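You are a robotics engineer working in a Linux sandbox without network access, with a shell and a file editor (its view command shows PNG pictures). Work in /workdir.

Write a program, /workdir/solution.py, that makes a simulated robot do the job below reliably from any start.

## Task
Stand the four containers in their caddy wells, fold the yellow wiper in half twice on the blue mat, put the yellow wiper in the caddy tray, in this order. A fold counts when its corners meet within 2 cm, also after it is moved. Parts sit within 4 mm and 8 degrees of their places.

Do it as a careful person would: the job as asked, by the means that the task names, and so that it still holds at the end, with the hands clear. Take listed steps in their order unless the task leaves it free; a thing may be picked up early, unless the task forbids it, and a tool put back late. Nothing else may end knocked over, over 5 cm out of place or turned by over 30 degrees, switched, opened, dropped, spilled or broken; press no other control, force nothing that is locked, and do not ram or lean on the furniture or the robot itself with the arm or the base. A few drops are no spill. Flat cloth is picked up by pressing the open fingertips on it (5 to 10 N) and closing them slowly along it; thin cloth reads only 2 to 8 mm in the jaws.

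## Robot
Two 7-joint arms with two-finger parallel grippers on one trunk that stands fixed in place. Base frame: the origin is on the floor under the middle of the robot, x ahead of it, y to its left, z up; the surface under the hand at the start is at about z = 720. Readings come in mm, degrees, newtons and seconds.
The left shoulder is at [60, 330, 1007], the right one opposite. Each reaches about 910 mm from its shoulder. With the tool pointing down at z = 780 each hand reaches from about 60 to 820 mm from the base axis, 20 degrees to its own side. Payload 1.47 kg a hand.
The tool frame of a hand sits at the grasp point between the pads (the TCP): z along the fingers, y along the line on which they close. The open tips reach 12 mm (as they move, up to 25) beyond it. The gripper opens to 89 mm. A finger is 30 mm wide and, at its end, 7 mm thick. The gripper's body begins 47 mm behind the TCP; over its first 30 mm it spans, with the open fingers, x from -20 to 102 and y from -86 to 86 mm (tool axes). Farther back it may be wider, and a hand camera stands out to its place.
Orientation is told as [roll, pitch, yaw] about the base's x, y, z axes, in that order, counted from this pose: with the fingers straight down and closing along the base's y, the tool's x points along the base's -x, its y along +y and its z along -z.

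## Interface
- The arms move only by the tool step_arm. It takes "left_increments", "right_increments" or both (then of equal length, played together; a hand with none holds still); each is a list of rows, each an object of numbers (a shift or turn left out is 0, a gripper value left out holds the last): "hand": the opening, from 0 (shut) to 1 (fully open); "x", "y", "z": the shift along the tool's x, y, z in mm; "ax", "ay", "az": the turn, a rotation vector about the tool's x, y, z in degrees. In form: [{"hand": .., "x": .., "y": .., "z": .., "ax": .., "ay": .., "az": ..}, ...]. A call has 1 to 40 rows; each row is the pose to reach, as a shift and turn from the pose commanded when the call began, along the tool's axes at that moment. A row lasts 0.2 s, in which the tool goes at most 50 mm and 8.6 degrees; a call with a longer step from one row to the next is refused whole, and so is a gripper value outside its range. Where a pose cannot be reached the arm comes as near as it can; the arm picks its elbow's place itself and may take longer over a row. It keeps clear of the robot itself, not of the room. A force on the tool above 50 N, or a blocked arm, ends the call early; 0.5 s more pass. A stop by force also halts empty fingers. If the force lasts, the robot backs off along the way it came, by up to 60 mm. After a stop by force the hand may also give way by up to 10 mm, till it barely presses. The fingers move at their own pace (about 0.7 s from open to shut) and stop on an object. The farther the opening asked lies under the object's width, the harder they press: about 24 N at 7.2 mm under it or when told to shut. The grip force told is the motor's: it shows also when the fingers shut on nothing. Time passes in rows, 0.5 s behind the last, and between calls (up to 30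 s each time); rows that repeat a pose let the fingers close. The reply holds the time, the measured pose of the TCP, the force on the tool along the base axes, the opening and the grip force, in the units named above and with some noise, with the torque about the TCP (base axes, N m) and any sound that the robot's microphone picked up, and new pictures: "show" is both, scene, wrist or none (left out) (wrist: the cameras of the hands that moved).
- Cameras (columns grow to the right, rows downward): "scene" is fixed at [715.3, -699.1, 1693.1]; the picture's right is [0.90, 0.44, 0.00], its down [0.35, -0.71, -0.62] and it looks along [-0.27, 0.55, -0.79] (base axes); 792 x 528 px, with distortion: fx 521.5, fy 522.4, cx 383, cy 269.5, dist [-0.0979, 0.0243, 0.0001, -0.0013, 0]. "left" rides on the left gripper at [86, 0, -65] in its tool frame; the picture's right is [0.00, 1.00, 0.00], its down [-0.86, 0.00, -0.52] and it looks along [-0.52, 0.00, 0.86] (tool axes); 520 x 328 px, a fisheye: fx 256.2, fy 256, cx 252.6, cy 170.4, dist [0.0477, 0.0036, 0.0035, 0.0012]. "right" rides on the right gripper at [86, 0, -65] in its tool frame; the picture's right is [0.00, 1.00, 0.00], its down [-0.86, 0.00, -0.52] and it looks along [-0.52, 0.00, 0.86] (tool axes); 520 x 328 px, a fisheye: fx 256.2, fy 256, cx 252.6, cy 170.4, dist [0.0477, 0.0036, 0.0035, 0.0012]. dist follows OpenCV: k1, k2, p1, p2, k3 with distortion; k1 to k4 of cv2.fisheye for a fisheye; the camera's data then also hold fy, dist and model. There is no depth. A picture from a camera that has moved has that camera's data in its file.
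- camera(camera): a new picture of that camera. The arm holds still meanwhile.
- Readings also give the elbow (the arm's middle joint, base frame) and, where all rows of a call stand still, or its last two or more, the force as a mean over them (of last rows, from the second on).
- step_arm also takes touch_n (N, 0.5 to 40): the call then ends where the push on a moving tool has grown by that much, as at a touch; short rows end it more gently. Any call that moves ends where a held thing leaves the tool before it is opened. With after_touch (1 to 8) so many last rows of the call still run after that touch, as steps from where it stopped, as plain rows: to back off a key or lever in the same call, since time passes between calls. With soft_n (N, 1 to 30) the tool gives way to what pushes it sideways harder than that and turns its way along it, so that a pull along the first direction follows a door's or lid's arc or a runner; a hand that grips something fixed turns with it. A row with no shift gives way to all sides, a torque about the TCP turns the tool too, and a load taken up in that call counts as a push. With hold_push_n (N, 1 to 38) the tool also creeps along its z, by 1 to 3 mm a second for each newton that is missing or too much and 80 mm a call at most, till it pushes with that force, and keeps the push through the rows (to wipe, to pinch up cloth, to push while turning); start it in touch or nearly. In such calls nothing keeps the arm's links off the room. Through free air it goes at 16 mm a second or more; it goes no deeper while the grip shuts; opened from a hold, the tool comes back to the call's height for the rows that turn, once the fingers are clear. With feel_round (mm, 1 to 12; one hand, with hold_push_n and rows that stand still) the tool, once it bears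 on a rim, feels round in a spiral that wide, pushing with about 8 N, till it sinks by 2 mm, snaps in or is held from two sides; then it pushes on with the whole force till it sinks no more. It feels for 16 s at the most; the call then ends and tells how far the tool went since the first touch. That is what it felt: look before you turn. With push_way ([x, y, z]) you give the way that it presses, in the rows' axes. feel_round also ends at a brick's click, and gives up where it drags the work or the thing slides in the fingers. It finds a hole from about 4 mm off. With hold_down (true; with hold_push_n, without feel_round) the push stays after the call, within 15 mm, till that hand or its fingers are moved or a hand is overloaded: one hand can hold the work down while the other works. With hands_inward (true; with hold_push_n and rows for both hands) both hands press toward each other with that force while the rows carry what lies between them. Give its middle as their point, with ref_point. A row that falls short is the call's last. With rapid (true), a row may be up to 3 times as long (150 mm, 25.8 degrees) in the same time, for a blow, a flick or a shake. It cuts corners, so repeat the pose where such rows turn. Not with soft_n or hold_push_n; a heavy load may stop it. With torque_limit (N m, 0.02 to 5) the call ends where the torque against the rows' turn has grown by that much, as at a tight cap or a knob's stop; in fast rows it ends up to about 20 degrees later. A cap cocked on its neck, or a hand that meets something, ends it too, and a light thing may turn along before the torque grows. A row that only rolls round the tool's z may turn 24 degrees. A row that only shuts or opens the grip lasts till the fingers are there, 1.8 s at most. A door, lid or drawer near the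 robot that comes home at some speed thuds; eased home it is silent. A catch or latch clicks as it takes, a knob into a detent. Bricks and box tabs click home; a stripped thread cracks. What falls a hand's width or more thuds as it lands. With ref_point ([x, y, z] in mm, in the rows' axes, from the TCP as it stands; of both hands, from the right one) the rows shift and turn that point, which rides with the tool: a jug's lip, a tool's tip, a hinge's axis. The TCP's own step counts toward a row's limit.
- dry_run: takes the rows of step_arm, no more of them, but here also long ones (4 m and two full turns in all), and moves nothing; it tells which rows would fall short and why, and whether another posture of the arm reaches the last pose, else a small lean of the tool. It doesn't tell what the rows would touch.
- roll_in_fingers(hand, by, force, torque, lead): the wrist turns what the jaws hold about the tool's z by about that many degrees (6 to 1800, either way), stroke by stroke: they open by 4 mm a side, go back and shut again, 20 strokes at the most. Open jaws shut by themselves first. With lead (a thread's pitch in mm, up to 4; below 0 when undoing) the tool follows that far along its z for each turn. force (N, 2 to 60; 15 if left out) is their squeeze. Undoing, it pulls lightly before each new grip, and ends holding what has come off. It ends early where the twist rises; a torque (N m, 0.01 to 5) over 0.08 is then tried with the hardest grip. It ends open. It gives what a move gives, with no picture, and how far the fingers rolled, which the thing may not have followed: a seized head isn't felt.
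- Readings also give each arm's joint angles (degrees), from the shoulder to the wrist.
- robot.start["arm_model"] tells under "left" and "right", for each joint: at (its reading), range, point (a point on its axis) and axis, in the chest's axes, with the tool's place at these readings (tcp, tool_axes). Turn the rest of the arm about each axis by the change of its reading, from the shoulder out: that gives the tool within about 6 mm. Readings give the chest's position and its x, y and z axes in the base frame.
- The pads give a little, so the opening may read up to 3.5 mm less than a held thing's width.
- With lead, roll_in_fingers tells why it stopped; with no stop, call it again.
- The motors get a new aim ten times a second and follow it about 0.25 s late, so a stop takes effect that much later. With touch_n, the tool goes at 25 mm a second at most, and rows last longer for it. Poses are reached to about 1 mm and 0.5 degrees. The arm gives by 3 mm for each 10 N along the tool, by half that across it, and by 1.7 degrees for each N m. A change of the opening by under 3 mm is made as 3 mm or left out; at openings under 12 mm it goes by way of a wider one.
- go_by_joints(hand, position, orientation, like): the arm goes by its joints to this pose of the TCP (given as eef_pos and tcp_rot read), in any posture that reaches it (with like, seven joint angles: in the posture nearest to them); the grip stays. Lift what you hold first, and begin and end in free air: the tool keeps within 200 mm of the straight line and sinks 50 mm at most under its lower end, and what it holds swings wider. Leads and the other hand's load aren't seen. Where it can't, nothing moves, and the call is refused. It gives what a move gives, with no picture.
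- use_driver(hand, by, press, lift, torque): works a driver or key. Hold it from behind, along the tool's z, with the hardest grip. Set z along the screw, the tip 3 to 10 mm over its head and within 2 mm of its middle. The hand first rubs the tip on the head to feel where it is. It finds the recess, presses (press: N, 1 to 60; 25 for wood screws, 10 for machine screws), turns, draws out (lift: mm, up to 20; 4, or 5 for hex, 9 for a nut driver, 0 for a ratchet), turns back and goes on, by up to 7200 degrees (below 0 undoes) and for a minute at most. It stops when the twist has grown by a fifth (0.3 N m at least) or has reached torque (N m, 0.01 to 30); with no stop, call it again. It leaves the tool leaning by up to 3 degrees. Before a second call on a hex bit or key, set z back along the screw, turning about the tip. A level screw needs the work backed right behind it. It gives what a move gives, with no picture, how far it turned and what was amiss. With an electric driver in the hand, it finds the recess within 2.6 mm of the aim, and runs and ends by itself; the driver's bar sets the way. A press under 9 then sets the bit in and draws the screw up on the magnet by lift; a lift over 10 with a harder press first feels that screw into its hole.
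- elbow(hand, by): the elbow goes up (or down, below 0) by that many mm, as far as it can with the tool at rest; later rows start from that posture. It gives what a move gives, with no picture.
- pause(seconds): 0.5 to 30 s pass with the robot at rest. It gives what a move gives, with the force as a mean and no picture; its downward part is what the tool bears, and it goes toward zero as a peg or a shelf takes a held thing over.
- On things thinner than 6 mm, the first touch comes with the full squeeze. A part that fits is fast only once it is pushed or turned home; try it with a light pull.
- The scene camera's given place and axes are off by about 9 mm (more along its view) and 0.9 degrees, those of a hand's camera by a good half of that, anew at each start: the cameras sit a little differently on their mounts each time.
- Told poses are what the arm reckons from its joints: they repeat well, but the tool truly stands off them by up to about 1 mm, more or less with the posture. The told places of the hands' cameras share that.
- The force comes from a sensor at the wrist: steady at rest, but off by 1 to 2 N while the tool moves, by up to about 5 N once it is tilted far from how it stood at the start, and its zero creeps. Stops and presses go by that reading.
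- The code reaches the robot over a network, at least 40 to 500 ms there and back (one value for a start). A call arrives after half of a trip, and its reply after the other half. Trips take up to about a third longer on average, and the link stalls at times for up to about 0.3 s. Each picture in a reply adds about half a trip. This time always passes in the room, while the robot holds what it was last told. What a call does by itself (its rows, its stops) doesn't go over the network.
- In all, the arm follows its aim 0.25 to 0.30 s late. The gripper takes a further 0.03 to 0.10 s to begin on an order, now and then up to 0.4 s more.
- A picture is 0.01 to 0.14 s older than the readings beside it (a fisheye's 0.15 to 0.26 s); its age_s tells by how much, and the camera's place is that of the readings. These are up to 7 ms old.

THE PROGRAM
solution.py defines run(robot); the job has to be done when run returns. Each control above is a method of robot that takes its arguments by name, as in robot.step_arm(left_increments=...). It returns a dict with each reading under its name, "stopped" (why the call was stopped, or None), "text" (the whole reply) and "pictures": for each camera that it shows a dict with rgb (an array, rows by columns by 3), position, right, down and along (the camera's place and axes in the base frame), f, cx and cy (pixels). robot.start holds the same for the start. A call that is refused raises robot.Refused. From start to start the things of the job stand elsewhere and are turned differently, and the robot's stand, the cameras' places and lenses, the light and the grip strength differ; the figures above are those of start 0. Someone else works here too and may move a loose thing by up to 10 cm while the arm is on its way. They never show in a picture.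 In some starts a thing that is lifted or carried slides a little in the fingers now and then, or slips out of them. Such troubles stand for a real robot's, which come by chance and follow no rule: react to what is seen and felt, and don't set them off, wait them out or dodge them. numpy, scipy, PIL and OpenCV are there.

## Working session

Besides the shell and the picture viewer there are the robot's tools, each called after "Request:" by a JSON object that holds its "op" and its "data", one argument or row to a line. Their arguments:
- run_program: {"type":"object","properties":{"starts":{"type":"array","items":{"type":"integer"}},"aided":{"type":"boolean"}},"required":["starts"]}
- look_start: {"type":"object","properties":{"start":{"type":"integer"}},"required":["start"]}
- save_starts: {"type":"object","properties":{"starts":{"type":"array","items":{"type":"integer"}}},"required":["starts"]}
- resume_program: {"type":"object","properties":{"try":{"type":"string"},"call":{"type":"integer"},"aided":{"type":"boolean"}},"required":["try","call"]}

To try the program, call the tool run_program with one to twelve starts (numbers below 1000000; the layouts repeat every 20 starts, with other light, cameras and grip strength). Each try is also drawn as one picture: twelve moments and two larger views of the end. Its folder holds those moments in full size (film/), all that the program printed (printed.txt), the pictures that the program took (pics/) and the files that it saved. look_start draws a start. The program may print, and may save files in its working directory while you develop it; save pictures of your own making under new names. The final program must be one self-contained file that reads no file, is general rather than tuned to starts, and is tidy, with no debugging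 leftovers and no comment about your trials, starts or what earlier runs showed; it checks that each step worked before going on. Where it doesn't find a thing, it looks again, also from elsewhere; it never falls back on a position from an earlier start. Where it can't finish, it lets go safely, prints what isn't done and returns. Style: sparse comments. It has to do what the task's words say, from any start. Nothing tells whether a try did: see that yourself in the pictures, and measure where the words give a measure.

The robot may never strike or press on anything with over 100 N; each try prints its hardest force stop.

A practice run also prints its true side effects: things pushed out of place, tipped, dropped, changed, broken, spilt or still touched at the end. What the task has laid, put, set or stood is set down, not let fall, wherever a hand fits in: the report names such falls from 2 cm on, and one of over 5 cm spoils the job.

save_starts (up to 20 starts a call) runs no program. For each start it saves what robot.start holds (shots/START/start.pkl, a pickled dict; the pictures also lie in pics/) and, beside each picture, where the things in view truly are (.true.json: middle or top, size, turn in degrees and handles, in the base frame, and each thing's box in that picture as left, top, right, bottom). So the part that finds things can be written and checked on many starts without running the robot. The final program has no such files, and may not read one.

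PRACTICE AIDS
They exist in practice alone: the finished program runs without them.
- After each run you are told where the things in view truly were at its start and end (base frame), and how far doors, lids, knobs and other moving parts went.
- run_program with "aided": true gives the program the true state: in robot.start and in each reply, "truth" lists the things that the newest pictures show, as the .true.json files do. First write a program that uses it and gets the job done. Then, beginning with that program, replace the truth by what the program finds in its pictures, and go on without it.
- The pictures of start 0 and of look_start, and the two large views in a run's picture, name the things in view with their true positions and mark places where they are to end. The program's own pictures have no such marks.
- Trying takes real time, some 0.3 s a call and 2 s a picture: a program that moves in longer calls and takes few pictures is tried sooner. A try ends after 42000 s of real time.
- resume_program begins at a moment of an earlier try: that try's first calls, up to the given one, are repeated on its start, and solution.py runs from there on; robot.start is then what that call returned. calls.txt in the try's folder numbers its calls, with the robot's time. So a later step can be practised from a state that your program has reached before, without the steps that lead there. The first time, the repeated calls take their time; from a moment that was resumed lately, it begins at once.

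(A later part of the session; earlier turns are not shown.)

```bash
cd /workdir && wc -l src/*.py && cat mk.sh && cat dev/m2.py && cat src/p1_base.py
```

```text
  281 src/p1_base.py
  384 src/p2_vision.py
  532 src/p3_bench.py
  610 src/p4_cloth.py
 1807 total
#!/bin/sh
cd /workdir; cat src/p*.py dev/dbg.py "$@" > solution.py; python3 -m py_compile solution.py
SPREAD_ROUNDS, FOLD_TRIES, FOLDS_WANTED = 7, 2, 2
_run = run
def run(robot):
    try:
        _run(robot)
    except Exception as t:
        import traceback; note("CRASH", traceback.format_exc()[-900:])
    note("wall", time.time() - _D["t0"])
"""Stand four containers in their wells, fold the wiper twice and put it in the tray.

Lengths are in mm, angles in degrees, all in the base frame.
"""
import itertools
from collections import namedtuple
from contextlib import suppress

import cv2
import numpy as np
from scipy import ndimage
from scipy.optimize import least_squares
from scipy.spatial.transform import Rotation

HANDS = ("left", "right")
SIDE = {"left": 1, "right": -1}
OTHER = {"left": "right", "right": "left"}
SHOULDER = {"left": np.array([60.0, 330.0, 1007.0]), "right": np.array([60.0, -330.0, 1007.0])}
ARM_SPAN, WRIST_BACK, WRIST_SIDE = 649.0, 247.0, 76.0
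CAMERA_MOUNT = np.array([86.0, 0.0, -65.0])
JAW_SPAN, FINGERTIP = 89.0, 24.0
MAT_Z, MAT_DEPTH = 720.0, 410.0
VIEW_PITCH = 19.0

# A tool pose: yaw 0 has the camera on the robot's side, pitch tips the fingers toward the camera, roll sideways.
Pose = namedtuple("Pose", "x y z yaw pitch roll", defaults=(0.0, 0.0))


class Trouble(Exception):
    """A step did not work and may be tried again."""


def heading(angle):
    return np.array([np.cos(np.radians(angle)), np.sin(np.radians(angle))])


def bearing(v):
    return np.degrees(np.arctan2(v[1], v[0]))


def wrap(angle, period=360.0):
    return (angle + period / 2) % period - period / 2


def norm(v):
    return np.linalg.norm(v, axis=-1)


def unit(v):
    return v / max(norm(v), 1e-9)


def lift(xy, z):
    xy = np.asarray(xy, float)
    return np.concatenate([xy, np.broadcast_to(z, xy.shape[:-1])[..., None]], -1)


def tool_axes(yaw, pitch=0.0, roll=0.0):
    return Rotation.from_euler("xyz", [roll, pitch, yaw], degrees=True).as_matrix() @ np.diag([-1.0, 1.0, -1.0])


def turn_of(step):
    """At most how far the tool turns in a step from one pose to another."""
    return np.hypot(np.abs(step[..., 3]) + np.abs(step[..., 5]), step[..., 4])


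def azimuth(hand, xy):
    return bearing(np.asarray(xy[:2]) - SHOULDER[hand][:2])


def wrist_turn(hand, pose):
    """Turn of the last joint from its middle, which has the camera pointing away from the shoulder."""
    return wrap(pose.yaw - azimuth(hand, pose) - 180)


def wound(hand, pose):
    """The pose, its yaw counted the way round that keeps the wrist off its stops."""
    return pose._replace(yaw=azimuth(hand, pose) + 180 + wrist_turn(hand, pose))


def arm_span(hand, pose):
    """The distance from the shoulder to the wrist."""
    along = tool_axes(*pose[3:])[:, 2]
    q = np.array(pose[:3]) - WRIST_BACK * along - SHOULDER[hand]
    return np.hypot(q @ along, norm(q - (q @ along) * along) - WRIST_SIDE)


def reach_margin(hand, pose):
    return min(ARM_SPAN - arm_span(hand, pose), arm_span(hand, pose) - 170)


def reachable(hand, pose, margin=12.0, turn=155.0):
    return reach_margin(hand, pose) > margin and abs(wrist_turn(hand, pose)) < turn


def fingertips(pose):
    return pose[:3] + FINGERTIP * tool_axes(*pose[3:])[:, 2]


def tilted(pose, tilt):
    """The pose, tilted about the fingertips so that they point this way (degrees along x and y)."""
    axes = Rotation.from_rotvec([tilt[1], -tilt[0], 0], degrees=True).as_matrix() @ tool_axes(*pose[3:])
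    roll, pitch, yaw = Rotation.from_matrix(axes * [-1, 1, -1]).as_euler("xyz", degrees=True)
    return Pose(*(fingertips(pose) - FINGERTIP * axes[:, 2]), pose.yaw + wrap(yaw - pose.yaw), pitch, roll)


def over_mat(xy, height, yaw):
    """The upright pose that has the fingertips this high over the mat."""
    return Pose(xy[0], xy[1], MAT_Z + FINGERTIP + height, yaw)


def within_reach(hand, pose, least_span=205.0):
    """The pose, tilted as far as the arm needs to reach it."""
    for tilt in np.arange(0, 36, 1.0) * np.sign(arm_span(hand, pose) - ARM_SPAN / 2):
        found = tilted(pose, tilt * heading(azimuth(hand, pose)))
        if least_span < arm_span(hand, found) < ARM_SPAN - 15:
            break
    return found


def view_pose(xy, height, yaw, pitch=VIEW_PITCH):
    """The pose that puts the hand's camera this high over a point of the mat."""
    return Pose(*(lift(xy, MAT_Z + height) - tool_axes(yaw, pitch) @ CAMERA_MOUNT), yaw, pitch)


class View:
    """A fisheye picture with its camera; `mount` corrects the camera's told place and axes."""

    def __init__(self, picture, mount=np.zeros(6)):
        self.picture = picture
        self.rgb = np.asarray(picture["rgb"], np.float32)
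        self.remount(mount)

    def remount(self, mount):
        told = np.array([self.picture[k] for k in ("right", "down", "along")], float).T
        self.origin = np.array(self.picture["position"], float) + told @ mount[:3]
        self.axes = told @ Rotation.from_rotvec(mount[3:], degrees=True).as_matrix()

    def _radius(self, t):
        k, s = self.picture["dist"], t * t
        return t * (1 + s * (k[0] + s * (k[1] + s * (k[2] + s * k[3]))))

    def project(self, points):
        c, q = self.picture, (np.asarray(points, float) - self.origin) @ self.axes
        r = np.maximum(np.hypot(q[..., 0], q[..., 1]), 1e-9)
        scale = self._radius(np.arctan2(r, q[..., 2])) / r
        return q[..., :2] * scale[..., None] * [c["f"], c["fy"]] + [c["cx"], c["cy"]]

    def rays(self, pixels):
        c = self.picture
        q = (np.asarray(pixels, float) - [c["cx"], c["cy"]]) / [c["f"], c["fy"]]
        r = np.maximum(norm(q), 1e-9)
        grid = np.linspace(0, 1.5, 600)
        t = np.interp(r, self._radius(grid), grid)
        return lift(q * (np.sin(t) / r)[..., None], np.cos(t)) @ self.axes.T

    def on_plane(self, pixels, z):
        d = self.rays(pixels)
        return self.origin[:2] + d[..., :2] * ((z - self.origin[2]) / np.minimum(d[..., 2], -1e-3))[..., None]

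    def sees(self, points, border):
        uv = self.project(points)
        return np.all((uv > border) & (uv < np.array(self.rgb.shape[1::-1]) - border), -1)

    def sample(self, image, points):
        """The image's values at these points of the room, zero outside the picture."""
        uv = self.project(points)
        count = uv.size // 2
        padded = np.zeros((-(-count // 512) * 512, 2), np.float32)
        padded[:count] = uv.reshape(-1, 2)
        out = cv2.remap(image, padded.reshape(-1, 512, 2), None, cv2.INTER_LINEAR)
        return out.reshape((-1,) + image.shape[2:])[:count].reshape(uv.shape[:-1] + image.shape[2:])


class Arms:
    """Straight moves in the base frame, for one hand or both."""

    def __init__(self, robot):
        self.robot = robot
        self.state = robot.start

    def read(self, hand, name):
        return np.array(self.state[f"{hand}_{name}"], float)

    def frame(self, hand):
        roll, pitch, yaw = self.read(hand, "tcp_rot")
        return self.read(hand, "eef_pos"), tool_axes(yaw, pitch, roll)

    def pose(self, hand):
        """The measured pose, its yaw counted the way that the wrist is wound."""
        position, (roll, pitch, yaw) = self.read(hand, "eef_pos"), self.read(hand, "tcp_rot")
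        wound = azimuth(hand, position) + 180 + SIDE[hand] * self.read(hand, "joint angles")[6]
        return Pose(*position, wound + wrap(yaw - wound), pitch, roll)

    def width(self, hand):
        return float(self.read(hand, "grip_width"))

    def rows(self, hand, poses, opening=None):
        position, axes = self.frame(hand)
        rows = []
        for pose in poses:
            shift = axes.T @ (np.array(pose[:3]) - position)
            turn = Rotation.from_matrix(axes.T @ tool_axes(*pose[3:])).as_rotvec(degrees=True)
            rows.append(dict(zip(("x", "y", "z", "ax", "ay", "az"), map(float, [*shift, *turn]))))
            if opening is not None:
                rows[-1]["hand"] = float(np.clip(opening / JAW_SPAN, 0, 1))
        return rows

    def send(self, rows, **options):
        try:
            self.state = self.robot.step_arm(**{f"{h}_increments": r for h, r in rows.items()}, **options)
        except self.robot.Refused as refusal:
            raise Trouble(f"a move was refused ({refusal})") from refusal
        short(self)  #D
        return self.state["stopped"]

    def play(self, tracks, opening=None, **options):
        """Pass through these poses, one a row, with rows put in where a step is too long."""
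        paths = np.array([[self.pose(h), *track] for h, track in tracks.items()])
        paths[..., 3] = np.unwrap(paths[..., 3], period=360)
        steps = np.diff(paths, axis=1)
        parts = 1 + np.maximum(norm(steps[..., :3]) / 49.5, turn_of(steps) / 8.4).max(0).astype(int)
        paths = paths[:, :1] + np.cumsum(np.repeat(steps / parts[:, None], parts, 1), 1)
        for first in range(0, paths.shape[1], 40):
            stopped = self.send({h: self.rows(h, p[first:first + 40], opening) for h, p in zip(tracks, paths)}, **options)
            if stopped:
                return stopped
        return None

    def move(self, goals, speed=200.0, opening=None, rest=0, **options):
        """Go straight to the goals."""
        legs, steps = {}, 1
        for hand, goal in goals.items():
            legs[hand] = start, end = np.array([self.pose(hand), wound(hand, goal)])
            steps = max(steps, norm(end[:3] - start[:3]) / (0.2 * speed), turn_of(end - start) / 8)
        shares = np.r_[np.linspace(0, 1, int(np.ceil(steps)) + 1)[1:], np.ones(rest)]
        return self.play({h: [Pose(*(a + (b - a) * s)) for s in shares] for h, (a, b) in legs.items()},
                         opening, **options)

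    def go(self, goals, **options):
        stopped = self.move(goals, **options)
        short = [h for h, goal in goals.items() if norm(self.read(h, "eef_pos") - goal[:3]) > 8]
        if stopped or short:
            raise Trouble(f"a move ended early ({stopped or 'out of reach'})")

    def rise(self, hands, z, **options):
        low = {h: self.pose(h)._replace(z=z) for h in hands if self.pose(h).z < z - 2}
        low = {h: pose if reach_margin(h, pose) > 8 else within_reach(h, pose) for h, pose in low.items()}
        if low:
            self.move(low, **options)

    def grip(self, hands, opening):
        return self.send({h: [{"hand": float(np.clip(opening / JAW_SPAN, 0, 1))}] for h in hands})

    def feel_down(self, hand, z, force=4.0, speed=12.0):
        """Lower the hand to z or to a touch; tells whether it touched."""
        return bool(self.move({hand: self.pose(hand)._replace(z=z)}, speed=speed, touch_n=force))

    def raise_elbows(self, hands=HANDS):
        """Straight moves let the elbows sink sideways, where they meet the trunk or the other arm."""
        for hand in hands:
            aside = (self.read(hand, "elbow") - SHOULDER[hand])[:2] @ heading(azimuth(hand, self.pose(hand)) + 90)
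            if abs(aside) > 60:
                before = np.r_[self.pose(hand), self.state["t"]]  #D
                with suppress(self.robot.Refused):
                    self.state = self.robot.elbow(hand=hand, by=250)
                note("  elbow", hand, round(aside), round((self.read(hand, "elbow") - SHOULDER[hand])[:2] @ heading(azimuth(hand, self.pose(hand)) + 90)), np.r_[self.pose(hand), self.state["t"]] - before)  #D

    def park(self, hands):
        """Bring the hands to their own sides, with the elbows up."""
        homes = {h: Pose(380.0, 550.0 if h == "left" else -480.0, 1020.0, 180.0) for h in hands}
        away = [h for h in hands if norm(self.read(h, "eef_pos") - homes[h][:3]) > 10]
        self.rise(away, 930.0)
        if away:
            self.move({h: homes[h] for h in away}, speed=240)
        for hand in away:
            if abs(self.read(hand, "joint angles")[2]) > 35 or norm(self.read(hand, "eef_pos") - homes[hand][:3]) > 10:
                like = [-SIDE[hand] * azimuth(hand, homes[hand]), -20, 0, 125, 0, 75, 0]
                with suppress(self.robot.Refused):
                    self.state = self.robot.go_by_joints(hand=hand, position=list(homes[hand][:3]),
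                                                         orientation=[0, 0, 180], like=[float(a) for a in like])
```

```bash
cd /workdir && sed -n 1,520p src/p4_cloth.py
```

```text
# ---------------------------------------------------------------- the wiper

PINCH_OPENING, ONE_LAYER = 44.0, 2.9
HANG_HEIGHT = 312.0
SPREAD_ROUNDS, FOLD_TRIES = 12, 6

# The fingertips of both hands, on a line that runs from the right to the left one. `left` and `right` are the yaws
# counted from that line, so that 0 and 180 have the cameras face each other; `lean` tips the fingers across the line
# and `splay` toward each other.
Pair = namedtuple("Pair", "x y line gap height left right lean splay", defaults=(0.0, 0.0))

# A place to take the wiper: `out` points away from the cloth, `belief` is how likely it is one of its own corners.
Hold = namedtuple("Hold", "tip out depth belief")


def pair_poses(pair):
    poses = {}
    for hand in HANDS:
        out = SIDE[hand] * heading(pair.line)
        upright = over_mat(pair[:2] + pair.gap / 2 * out, pair.height, pair.line + getattr(pair, hand))
        poses[hand] = tilted(upright, pair.lean * heading(pair.line - 90) - pair.splay * out)
    return poses


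def pair_of(left, right):
    middle, across = (fingertips(left) + fingertips(right)) / 2, (fingertips(left) - fingertips(right))[:2]
    line = wrap(bearing(across) - 90) + 90
    return Pair(*middle[:2], line, norm(across), middle[2] - MAT_Z, left.yaw - line, right.yaw - line)


def shifted(pair, ahead, **changes):
    """The pair, moved across its line."""
    x, y = np.array(pair[:2]) + ahead * heading(pair.line - 90)
    return pair._replace(x=x, y=y, **changes)


def splay_for(gap):
    return 0.3 * max(236 - gap, 0)


def hands_apart(poses):
    """Whether two upright hands, each taken as four discs, keep clear of each other and of the other arm."""
    for hand, other in itertools.permutations(HANDS):
        arm = np.linspace(SHOULDER[other][:2], poses[other][:2], 20)
        if norm(arm - poses[hand][:2]).min() < 0.6 * (arm_span(other, poses[other]) - 350):
            return False
    centres, radii = np.array([(0, 0), (-68, 0), (0, 62), (0, -62)]), np.array([60, 44, 30, 30])
    left, right = (pose[:2] + turned(centres, pose.yaw) for pose in poses.values())
    return (norm(left[:, None] - right) > radii[:, None] + radii).all()


class Wiper:
    """Looks at the wiper and handles it with one hand or both."""

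    def __init__(self, bench):
        self.bench, self.arms = bench, bench.arms
        self.spot = bench.heap.mean(0) if len(bench.heap) else np.array([bench.middle, 0.0])
        self.near_edge = bench.middle - MAT_DEPTH / 2
        bench.heap = np.zeros((0, 2))

    @property
    def lane(self):
        """The y at which the open wiper lies clear of the caddy."""
        return max(0.0, self.bench.obstacles()[:, 1].max() + 224)

    def look(self, hands=HANDS):
        """The wiper's outline, from over its middle."""
        elsewhere = [np.array([self.bench.middle - 30, y]) for y in (-250, 300, 30)]
        for attempt in range(7):
            options = [(h, view_pose(self.spot, 400 + 10 * attempt, yaw)) for h in hands for yaw in (180, 150, 210)]
            hand, pose = max(options, key=lambda o: min(reach_margin(*o), 40) - 0.1 * abs(o[1].yaw - 180) - SIDE[o[0]])
            self.make_room([OTHER[hand]], self.spot[1])
            view = self.bench.look_from({hand: within_reach(hand, pose)})[hand]
            try:
                outline = Outline(view, self.spot, self.near_edge, self.bench.ground(self.spot) + 2)
            except Trouble:
                if not elsewhere:
                    raise
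                self.spot = elsewhere.pop()
                continue
            shift, self.spot = norm(outline.middle - self.spot), outline.middle
            show(outline)  #D
            if shift < 90 and (outline.whole or attempt > 2):
                return outline
        raise Trouble("the wiper cannot be seen whole")

    def make_room(self, hands, y):
        """Take these hands well to their own sides of y."""
        aside = {h: self.arms.pose(h)._replace(x=400, y=y + 350 * SIDE[h], z=980, pitch=0, roll=0) for h in hands
                 if SIDE[h] * (self.arms.pose(h).y - y) < 330}
        self.arms.rise(aside, TRAVEL_Z)
        if aside:
            self.arms.move({h: p._replace(yaw=azimuth(h, p) + 180 + np.clip(wrist_turn(h, p), -110, 110))
                            for h, p in aside.items()}, speed=240)

    def held(self, hand):
        return 0.7 < self.arms.width(hand) < 16

    def can_touch(self, hand, pose, opening=PINCH_OPENING):
        bench = self.bench
        return (reachable(hand, pose, 8, 150) and pose.x > self.near_edge + 8
                and bench.clearance([pose], opening, bench.obstacles())[0] > 4)

    def can_take(self, pair):
        return all(self.can_touch(h, pose) for h, pose in pair_poses(pair).items())

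    def reach_down(self, poses, opening, travel=TRAVEL_Z):
        """Bring the fingertips to poses just over the wiper, from above."""
        arms = self.arms
        over = {h: p._replace(z=travel) for h, p in poses.items()}
        if len(poses) == 2:
            pair = pair_of(*over.values())
            over = pair_poses(pair._replace(gap=max(pair.gap, 250)))
        arms.rise(poses, travel)
        arms.raise_elbows()
        arms.go({h: within_reach(h, p) for h, p in over.items()}, opening=opening, speed=240)
        arms.raise_elbows()
        arms.go({h: p._replace(z=p.z + 45) for h, p in poses.items()})
        arms.go(poses, speed=90)

    def press(self, hands, push):
        """Close the fingers slowly, pressing them down with this force."""
        arms, options = self.arms, {"hold_push_n": push} if push else {}
        for _ in range(3):
            start = max(arms.width(h) for h in hands)
            ramp = np.r_[[start] * 4, np.arange(start - 7, 13, -7), 0]
            if not arms.send({h: [{"hand": min(float(w) / JAW_SPAN, 1.0)} for w in ramp] for h in hands}, **options):
                break
        if min(arms.read(h, "gripper_force") for h in hands) < 12:
            arms.grip(hands, 0)
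        note("  press", {h: (arms.width(h), float(arms.pose(h).z)) for h in hands})  #D

    def pinch(self, poses, opening=PINCH_OPENING, push=8):
        self.reach_down(poses, opening)
        self.press(poses, push)
        if not all(self.held(h) for h in poses):
            raise Trouble("the fingers gathered no cloth")

    def draw(self, hand, poses, speed=80.0):
        """Move one hand through these poses, holding the wiper."""
        for pose in poses:
            self.arms.go({hand: within_reach(hand, pose)}, speed=speed)
            if not self.held(hand):
                raise Trouble("the wiper slipped out")

    def pair(self):
        return pair_of(*(self.arms.pose(h) for h in HANDS))

    def sweep(self, pairs, speed=110.0, hands=HANDS):
        """Move the hands through these places, holding the wiper."""
        tracks = {h: [] for h in hands}
        for a, b in zip(np.array(pairs), np.array(pairs[1:])):
            way = Pair(*(b - a))
            turn = max(abs(way.line + way.left), abs(way.line + way.right), abs(way.line)) + norm(way[-2:])
            steps = int(np.ceil(max(norm([way.x, way.y, way.gap, way.height]) / (0.2 * speed), turn / 6, 1)))
            for share in np.linspace(0, 1, steps + 1)[1:]:
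                for hand in hands:
                    tracks[hand].append(within_reach(hand, pair_poses(Pair(*(a + (b - a) * share)))[hand]))
        self.spot = np.array(pairs[-1][:2])
        if self.arms.play(tracks) or not all(self.held(h) for h in hands):
            raise Trouble("the wiper slipped out")
        if any(norm(self.arms.read(h, "eef_pos") - tracks[h][-1][:3]) > 14 for h in hands):
            raise Trouble("the hands fell short")

    def over_the_edge(self, hang, low):
        """The way down in front of the bench and back over its edge, which wipes out hems and pleats."""
        back = hang._replace(x=self.near_edge - 45, line=90, lean=-22)
        return [back, back._replace(height=low), shifted(back, 150, height=min(low, 70))]

    def release(self, hands, opening=22.0):
        self.arms.grip(hands, opening)
        self.arms.rise(hands, TRAVEL_Z)

    def let_go(self):
        """Draw whatever is still held down onto the mat and open the hands."""
        arms = self.arms
        holding = [h for h in HANDS if self.held(h) and arms.pose(h).z > 790]
        free = [h for h in HANDS if h not in holding]
        if free:
            self.release(free, PINCH_OPENING)
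        if holding:
            poses = {h: arms.pose(h) for h in holding}
            middle = np.mean([fingertips(p) for p in poses.values()], 0)
            shift = np.array([min(self.bench.middle, 560), self.lane + 60]) - middle[:2]
            shift = shift * min(1, (middle[2] - MAT_Z) / max(norm(shift), 1))
            self.make_room(free, middle[1] + shift[1] / 2)
            arms.move({h: within_reach(h, Pose(*(p[:2] + shift), 765, *p[3:])) for h, p in poses.items()}, speed=110)
            self.spot = middle[:2] + shift / 2
            self.release(holding, PINCH_OPENING)
        arms.park(HANDS)


class Spreading:
    """Lays the wiper out hand over hand.

    Hung from one corner and any other place and then drawn onto the mat, it trails a neighbouring corner.
    The hand at the first corner keeps its hold while the other one takes that second corner.
    """

    def __init__(self, wiper):
        self.wiper, self.arms, self.bench = wiper, wiper.arms, wiper.bench
        self.chance = np.random.default_rng(0)
        self.holding = {}
        self.misses = 0

    @staticmethod
    def holds(outline):
        """The tips of the outline, and places along it that are no corner."""
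        points = outline.points
        found = [Hold(c.tip, bearing(-c.legs.sum(0)), 10 if c.quality > 0.7 else 15,
                      c.quality + 0.4 * (c.tip[0] < points[:, 0].min() + 25)) for c in outline.corners()]
        normals = bearing((np.roll(points, -20, 0) - np.roll(points, 20, 0)).T) - 90
        return found + [Hold(p, out, 15, 0.0) for p, out in zip(points[::30], normals[::30])
                        if outline.at(outline.depth, [p - 24 * heading(out)])[0] > 17]

    def grips(self, hand, hold):
        """The poses in which this hand can take a hold, with its camera over the cloth."""
        spot = hold.tip - (hold.depth + 4 * self.misses) * heading(hold.out)
        poses = (wound(hand, over_mat(spot, 8, hold.out + turn)) for turn in (0, 20, -20, 40, -40))
        return (pose for pose in poses if self.wiper.can_touch(hand, pose))

    def first_grip(self, outline, near):
        """A grip on a side of the wiper, some way from this point."""
        holds = sorted(self.holds(outline), key=lambda hold: (hold.belief > 0, abs(norm(hold.tip - near) - 80)))
        return next(((hand, 0.0, pose) for hold in holds for hand in HANDS[::1 if hold.tip[1] > 0 else -1]
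                     for pose in self.grips(hand, hold)), None)

    def next_grip(self, outline, anchor):
        """The free hand's grip on what is most likely the corner next to the one that is held."""
        hand, held = OTHER[anchor], self.arms.pose(anchor)

        def worth(hold):
            distance = norm(hold.tip - held[:2])
            return hold.belief - max(distance - 340, 0) / 80 - max(250 - distance, 0) / 300 + 0.04 * self.chance.normal()

        for hold in sorted(self.holds(outline), key=worth, reverse=True):
            for pose in self.grips(hand, hold):
                span = np.subtract(pose[:2], held[:2])
                if norm(span) > 145 and SIDE[hand] * span[1] > 0 and hands_apart({hand: pose, anchor: held}):
                    note("  HOLD", hand, hold.tip, hold.out, float(hold.belief), "span", norm(span), "true", nearest_true(hold.tip))  #D
                    return hand, hold.belief, pose
        return None

    def take(self, grip):
        """Tells whether the fingers have gathered cloth."""
        if grip is None or self.misses > 3:
            raise Trouble("the wiper cannot be taken where it lies")
        hand, belief, pose = grip
        if not self.holding:
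            self.arms.park([OTHER[hand]])
        with suppress(Trouble):
            self.wiper.reach_down({hand: pose}, min(30 + 7 * self.misses, PINCH_OPENING), 840 if self.holding else TRAVEL_Z)
            self.wiper.press([hand], 7)
        if not self.wiper.held(hand):
            self.misses += 1
            self.wiper.release([hand], PINCH_OPENING)
            return False
        self.misses = 0
        self.holding = {hand: belief, **{h: 0.5 * earlier for h, earlier in self.holding.items()}}
        return True

    def stretch(self, pair):
        """Draw the hands apart till the cloth between them is taut."""
        def pull():
            return (self.arms.read("right", "force") - self.arms.read("left", "force"))[:2] @ heading(pair.line) / 2
        slack = pull()
        while pull() - slack < 0.9 and pair.gap < 385:
            wider = pair._replace(gap=pair.gap + (6 if 245 < pair.gap < 285 else 10))
            self.wiper.sweep([pair, wider], 60)
            pair = wider
        note("  stretch", pair.gap, pull(), slack)  #D
        return pair._replace(gap=pair.gap - 7)

    def hang(self):
        """Lift the wiper so that it hangs free, and taut where both hands hold it."""
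        wiper = self.wiper
        hang = Pair(wiper.near_edge / 2 + 280, wiper.lane + 80, 90, 260, HANG_HEIGHT, 0, 180)
        newest = next(iter(self.holding))
        if len(self.holding) == 1:
            wiper.draw(newest, [self.arms.pose(newest)._replace(z=MAT_Z + 400), pair_poses(hang)[newest]], 150)
            return hang
        take = wiper.pair()
        gap, inward = take.gap - 15, getattr(hang, newest)
        high = take._replace(x=np.clip(take.x, 400, 560), height=190, gap=gap, splay=splay_for(gap))
        hang = hang._replace(gap=gap, splay=high.splay, **{newest: np.clip(getattr(take, newest), inward - 40, inward + 40)})
        wiper.sweep([take, take._replace(height=50, splay=high.splay), high, hang], 130)
        return self.stretch(hang)

    def lay(self, hang, anchor):
        """Draw the hanging wiper over the bench's edge onto the mat."""
        wiper = self.wiper
        right = wiper.lane + (55 if anchor == "right" else max(140 - hang.gap, -85))
        start = hang._replace(y=right + hang.gap / 2, splay=splay_for(hang.gap))
        end = start._replace(x=min(wiper.near_edge + 325, 725 - np.clip(hang.gap - 280, 0, 70)), height=20)
        self.arms.raise_elbows(self.holding)
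        wiper.sweep([hang, *wiper.over_the_edge(start, 120), end], hands=self.holding)
        wiper.spot = np.array(shifted(end, -135)[:2])
        return end

    def put_down(self, hand, end):
        """Let go of a hold, brushing it outward so that it comes to lie flat."""
        self.arms.grip([hand], 11 + self.arms.width(hand))
        clear = pair_poses(shifted(end, 24, gap=end.gap + 48, height=12))[hand]
        self.arms.move({hand: within_reach(hand, clear)}, speed=40)
        self.wiper.release([hand], 34)
        del self.holding[hand]

    def draw_aside(self, anchor):
        """Swing the trailing end toward the free hand, and leave the cloth slack."""
        side, tip = SIDE[anchor], fingertips(self.arms.pose(anchor))[:2]
        self.wiper.draw(anchor, [over_mat(tip + shift, 20, 180 - 125 * side) for shift in ((-15, 170 * side), (-27, 153 * side))])

    def look_beside(self, anchor):
        wiper, hand = self.wiper, OTHER[anchor]
        spot = np.array([max(wiper.near_edge + 160, 420), self.arms.pose(anchor).y - 240 * SIDE[anchor]])
        self.arms.raise_elbows()
        view = self.bench.look_from({hand: within_reach(hand, view_pose(spot, 400, 180))})[hand]
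        outline = Outline(view, spot, wiper.near_edge)
        show(outline)  #D
        return outline

    def midline(self, outline):
        """The pair at both ends of the middle line, if the wiper lies flat from a whole near edge to well beyond it."""
        tips = sorted((c.tip for c in outline.corners() if c.quality > 0.4), key=lambda tip: tip[0])[:2]
        if len(tips) < 2 or abs(norm(tips[0] - tips[1]) - CLOTH) > 9:
            return None
        tips.sort(key=lambda tip: -tip[1])
        ends = []
        for tip, way in zip(tips, (-1, 1)):
            side = np.roll(outline.points, -norm(outline.points - tip).argmin(), 0)[::way]
            ends.append([side[np.argmax(norm(side - tip) > length)] for length in (CLOTH / 2 - 1, 205)])
        (left, _), (right, _) = ends
        take = Pair(*(left + right) / 2, bearing(left - right), norm(left - right) - 28, 8, 180, 180)
        note("  midline?", norm(tips[0] - tips[1]), norm(np.subtract(*ends)), np.array(take))  #D
        flat = np.all(np.abs(norm(np.subtract(*ends)) - (283, 274)) < (17, 34))
        return take if flat and self.wiper.can_take(take) else None

    def round(self, near):
        """Take a new hold and lay the wiper out again, unless it is ready to be folded."""
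        if self.holding:
            anchor, = self.holding
            grip = self.next_grip(self.look_beside(anchor), anchor)
        else:
            outline = self.wiper.look()
            if take := self.midline(outline):
                return take
            grip = self.first_grip(outline, self.chance.choice(outline.points) if near is None else near)
        if self.take(grip):
            hang, anchor = self.hang(), max(self.holding, key=self.holding.get)
            peek("hang")  #D
            end = self.lay(hang, anchor)
            if len(self.holding) == 2:
                self.put_down(OTHER[anchor], end)
                if 225 < end.gap < 300 and self.midline(self.look_beside(anchor)):
                    self.put_down(anchor, end)
            if self.holding:
                self.draw_aside(anchor)
        return None

    def run(self, near):
        """Spread the wiper, beginning near a point if one is given; gives the pair that takes it for the first fold."""
        self.holding, self.misses = {}, 0
        for count in range(SPREAD_ROUNDS):
            note("ROUND", count, "t", self.arms.state["t"], self.holding)  #D
            try:
                if take := self.round(None if count else near):
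                    return take
            except Trouble as trouble:
                note("TROUBLE", str(trouble), self.arms.state["t"]); dump(self.arms)  #D
                print(f"Taking the wiper anew, since {trouble}.")
                self.holding, self.misses = {}, 0
                self.wiper.let_go()
        raise Trouble("the wiper does not lie flat")


class Folding:
    """Folds the wiper in half by lifting it at both ends of the fold line and laying the halves down together."""

    def __init__(self, wiper):
        self.wiper, self.arms = wiper, wiper.arms

    def first(self, take):
        """Leaves a strip that points away from the robot, with the fold on its right."""
        wiper = self.wiper
        wiper.pinch(pair_poses(take))
        hang = take._replace(height=158, gap=CLOTH - 30)
        wiper.sweep([wiper.pair(), hang], 80)
        peek("fold hang")  #D
        radius, pivot = 228, max(wiper.lane - 20, wiper.near_edge - 320)
        high, low, _ = wiper.over_the_edge(hang._replace(y=pivot + radius), 55)
        arc = [Pair(*((low.x, pivot) + radius * heading(line)), line, *low[3:]) for line in np.linspace(90, 12, 14)]
        end = shifted(arc[-1], 50, height=12, lean=-25)
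        wiper.sweep([hang, high, low], 120)
        wiper.sweep([*arc, end], 90)
        wiper.release(HANDS)
        wiper.spot = np.array(shifted(end, -62)[:2])

    def raise_ridge(self, pose, across):
        """Pinch the folded side, and lift it so that both layers rise in one ridge across the strip."""
        arms = self.arms
        for opening in (52, 60, 76, None):
            if opening is None:
                raise Trouble("the fingers did not get both layers")
            arms.go({"right": pose._replace(z=800)}, opening=opening)
            arms.go({"right": pose}, speed=90)
            self.wiper.press(["right"], 7)
            if arms.width("right") > ONE_LAYER:
                break
            arms.grip(["right"], 22)
        self.wiper.draw("right", [tilted(over_mat(pose[:2], height, pose.yaw), 10 * across) for height in (40, 14)], 50)

    def pinch_ridge(self, pose):
        """Close the left hand on the ridge's open end; without pressing if it can, since that shifts the layers."""
        arms = self.arms
        for opening, push in ((40, 0), (44, 5), (56, 7)):
            arms.go({"left": pose._replace(z=800)}, opening=opening)
            arms.go({"left": pose._replace(z=pose.z - 3)}, speed=60)
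            self.wiper.press(["left"], push)
            if arms.width("left") > ONE_LAYER + 0.3:
                return
            arms.grip(["left"], 22)
        raise Trouble("the fingers did not get both layers")

    def second(self):
        """Leaves a packet with the new fold on its far side."""
        wiper, arms = self.wiper, self.arms
        middle, turn, size = wiper.look().rectangle()
        take = Pair(*middle, turn + 90, 114, 8, 180, 0, splay=1)
        if np.any(np.abs(size - [CLOTH + 1, CLOTH / 2]) > 10) or not wiper.can_take(take):
            raise Trouble("the first fold is uneven")
        spans("strip", turn)  #D
        left, right = pair_poses(take).values()
        arms.go({"left": within_reach("left", over_mat(left[:2] + 135 * heading(take.line), 156, left.yaw)),
                 "right": within_reach("right", right._replace(z=TRAVEL_Z))}, speed=240)
        arms.raise_elbows()
        if variant() == "A":
            for z in (800, left.z):
                arms.go({"left": left._replace(z=z), "right": right._replace(z=z)}, opening=44, speed=120)
            wiper.press(HANDS, 7)
            if min(arms.width(h) for h in HANDS) < ONE_LAYER + 0.3:
                spans("thin", turn)
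                arms.grip(HANDS, 44); arms.rise(HANDS, 800)
                self.raise_ridge(right, heading(take.line))
                self.pinch_ridge(left)
        else:
            self.raise_ridge(right, heading(take.line))
            spans("ridge", turn)  #D
            self.pinch_ridge(left)
        wiper.bench.look("left"); spans("pinched v%d" % _D["n"], wiper.pair().line - 90, fingertips(arms.pose("left"))[:2], False)  #D
        take = wiper.pair()._replace(height=55, splay=5)
        arms.go(pair_poses(take), speed=60)
        hang = take._replace(height=158, left=180, right=0)
        wiper.sweep([take, hang], 80)
        high, low, _ = wiper.over_the_edge(hang._replace(y=wiper.lane + 50), 55)
        wiper.sweep([hang, high, low, shifted(low, 70), shifted(low, 130, height=14, lean=-30)], 80)
        self.uncurl()

    def uncurl(self):
        """Bend the overhanging corners down with the left hand while the right one draws them onto the mat."""
        wiper, arms = self.wiper, self.arms
        y = fingertips(arms.pose("left"))[1] + 10

        def at_edge(ahead, height, lean):
            return tilted(over_mat((wiper.near_edge + ahead + height * np.radians(lean), y), height, 270), (-lean, -3))

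        peek("overhang")  #D
        lean = next((a for a in range(25) if arm_span("left", at_edge(-20, -20, a)) > 180), 25)
        arms.grip(["left"], 22)
        arms.rise(["left"], 800, speed=100)
        arms.raise_elbows(["left"])
        for ahead, height, speed in ((8, 55, 120), (8, 12, 90), (-20, 12, 50), (-20, -20, 40)):
            arms.move({"left": at_edge(ahead, height, lean)}, speed=speed, opening=0)
        left, right = (arms.pose(h)._replace(y=arms.pose(h).y - 85) for h in HANDS)
        arms.move({"left": left, "right": within_reach("right", right._replace(x=right.x + 90))}, speed=50)
        wiper.draw("right", [right._replace(x=right.x + 130)], 60)
        wiper.spot = fingertips(arms.pose("right"))[:2] + (-55, 55)
        wiper.release(HANDS)


class Packet:
    """The twice folded wiper. Its diagonal runs from the closed corner to the tip, where the four loose ones lie."""

    def __init__(self, wiper):
        self.wiper, self.arms, self.bench = wiper, wiper.arms, wiper.bench
        self.diagonal = 135.0
        self.outline = self.tip = None

    def is_square(self):
        self.outline = self.wiper.look()
        _, turn, size = self.outline.rectangle()
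        self.diagonal += wrap(turn + 45 - self.diagonal, 90)
        self.tip = self.outline.tips(self.diagonal).mean(0)
        note("  PACKET size", size, "diagonal", self.diagonal, "true", stack3(self))  #D
        return np.all(np.abs(size - CLOTH / 2) < 22)

    def at_tip(self, depth, height):
        return over_mat(self.tip - depth * heading(self.diagonal), height, self.diagonal)

    def measure(self, hand):
        """How far the corners are fanned out, seen from above, and how far one stands up, seen from low down."""
        bench, out, ground = self.bench, heading(self.diagonal), self.bench.ground(self.tip) + 1
        self.wiper.make_room([OTHER[hand]], self.tip[1])
        above, low = (bench.look_from({hand: within_reach(hand, pose)}, rise=False)[hand]
                      for pose in (view_pose(self.tip - 15 * out, 175, self.diagonal), self.at_tip(75, 42)))
        tips, cast = (Outline(view, self.tip, self.wiper.near_edge - 60, ground).tips(self.diagonal) for view in (above, low))
        self.tip = tips.mean(0)
        seen = (cast @ out).max()
        curl = (seen - (tips @ out).max()) * (low.origin[2] - ground) / (seen - low.origin[:2] @ out)
        if reachable(hand, view_pose(self.tip + 90 * out, 170, self.diagonal, 35)) and self.tip[0] > 310: bench.look_from({hand: view_pose(self.tip + 90 * out, 170, self.diagonal, 35)}, rise=False)  #D
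        note("  MEASURE v%d fan" % _D["n"], norm(tips[0] - tips[1]), "curl", curl, "true", stack3(self))  #D
        return norm(tips[0] - tips[1]), curl

    def smooth(self):
        """Stroke corners that stand up down toward the tip."""
        for depth, height, speed in ((36, 50, 200), (36, 11, 90), (8, 8, 40)):
            self.arms.go({"left": self.at_tip(depth, height)._replace(yaw=self.diagonal + 90)}, speed=speed, opening=0)
        self.arms.send({"left": [{"z": 0.0}] * 8}, hold_push_n=1.8)
        self.arms.rise(["left"], 800)
```

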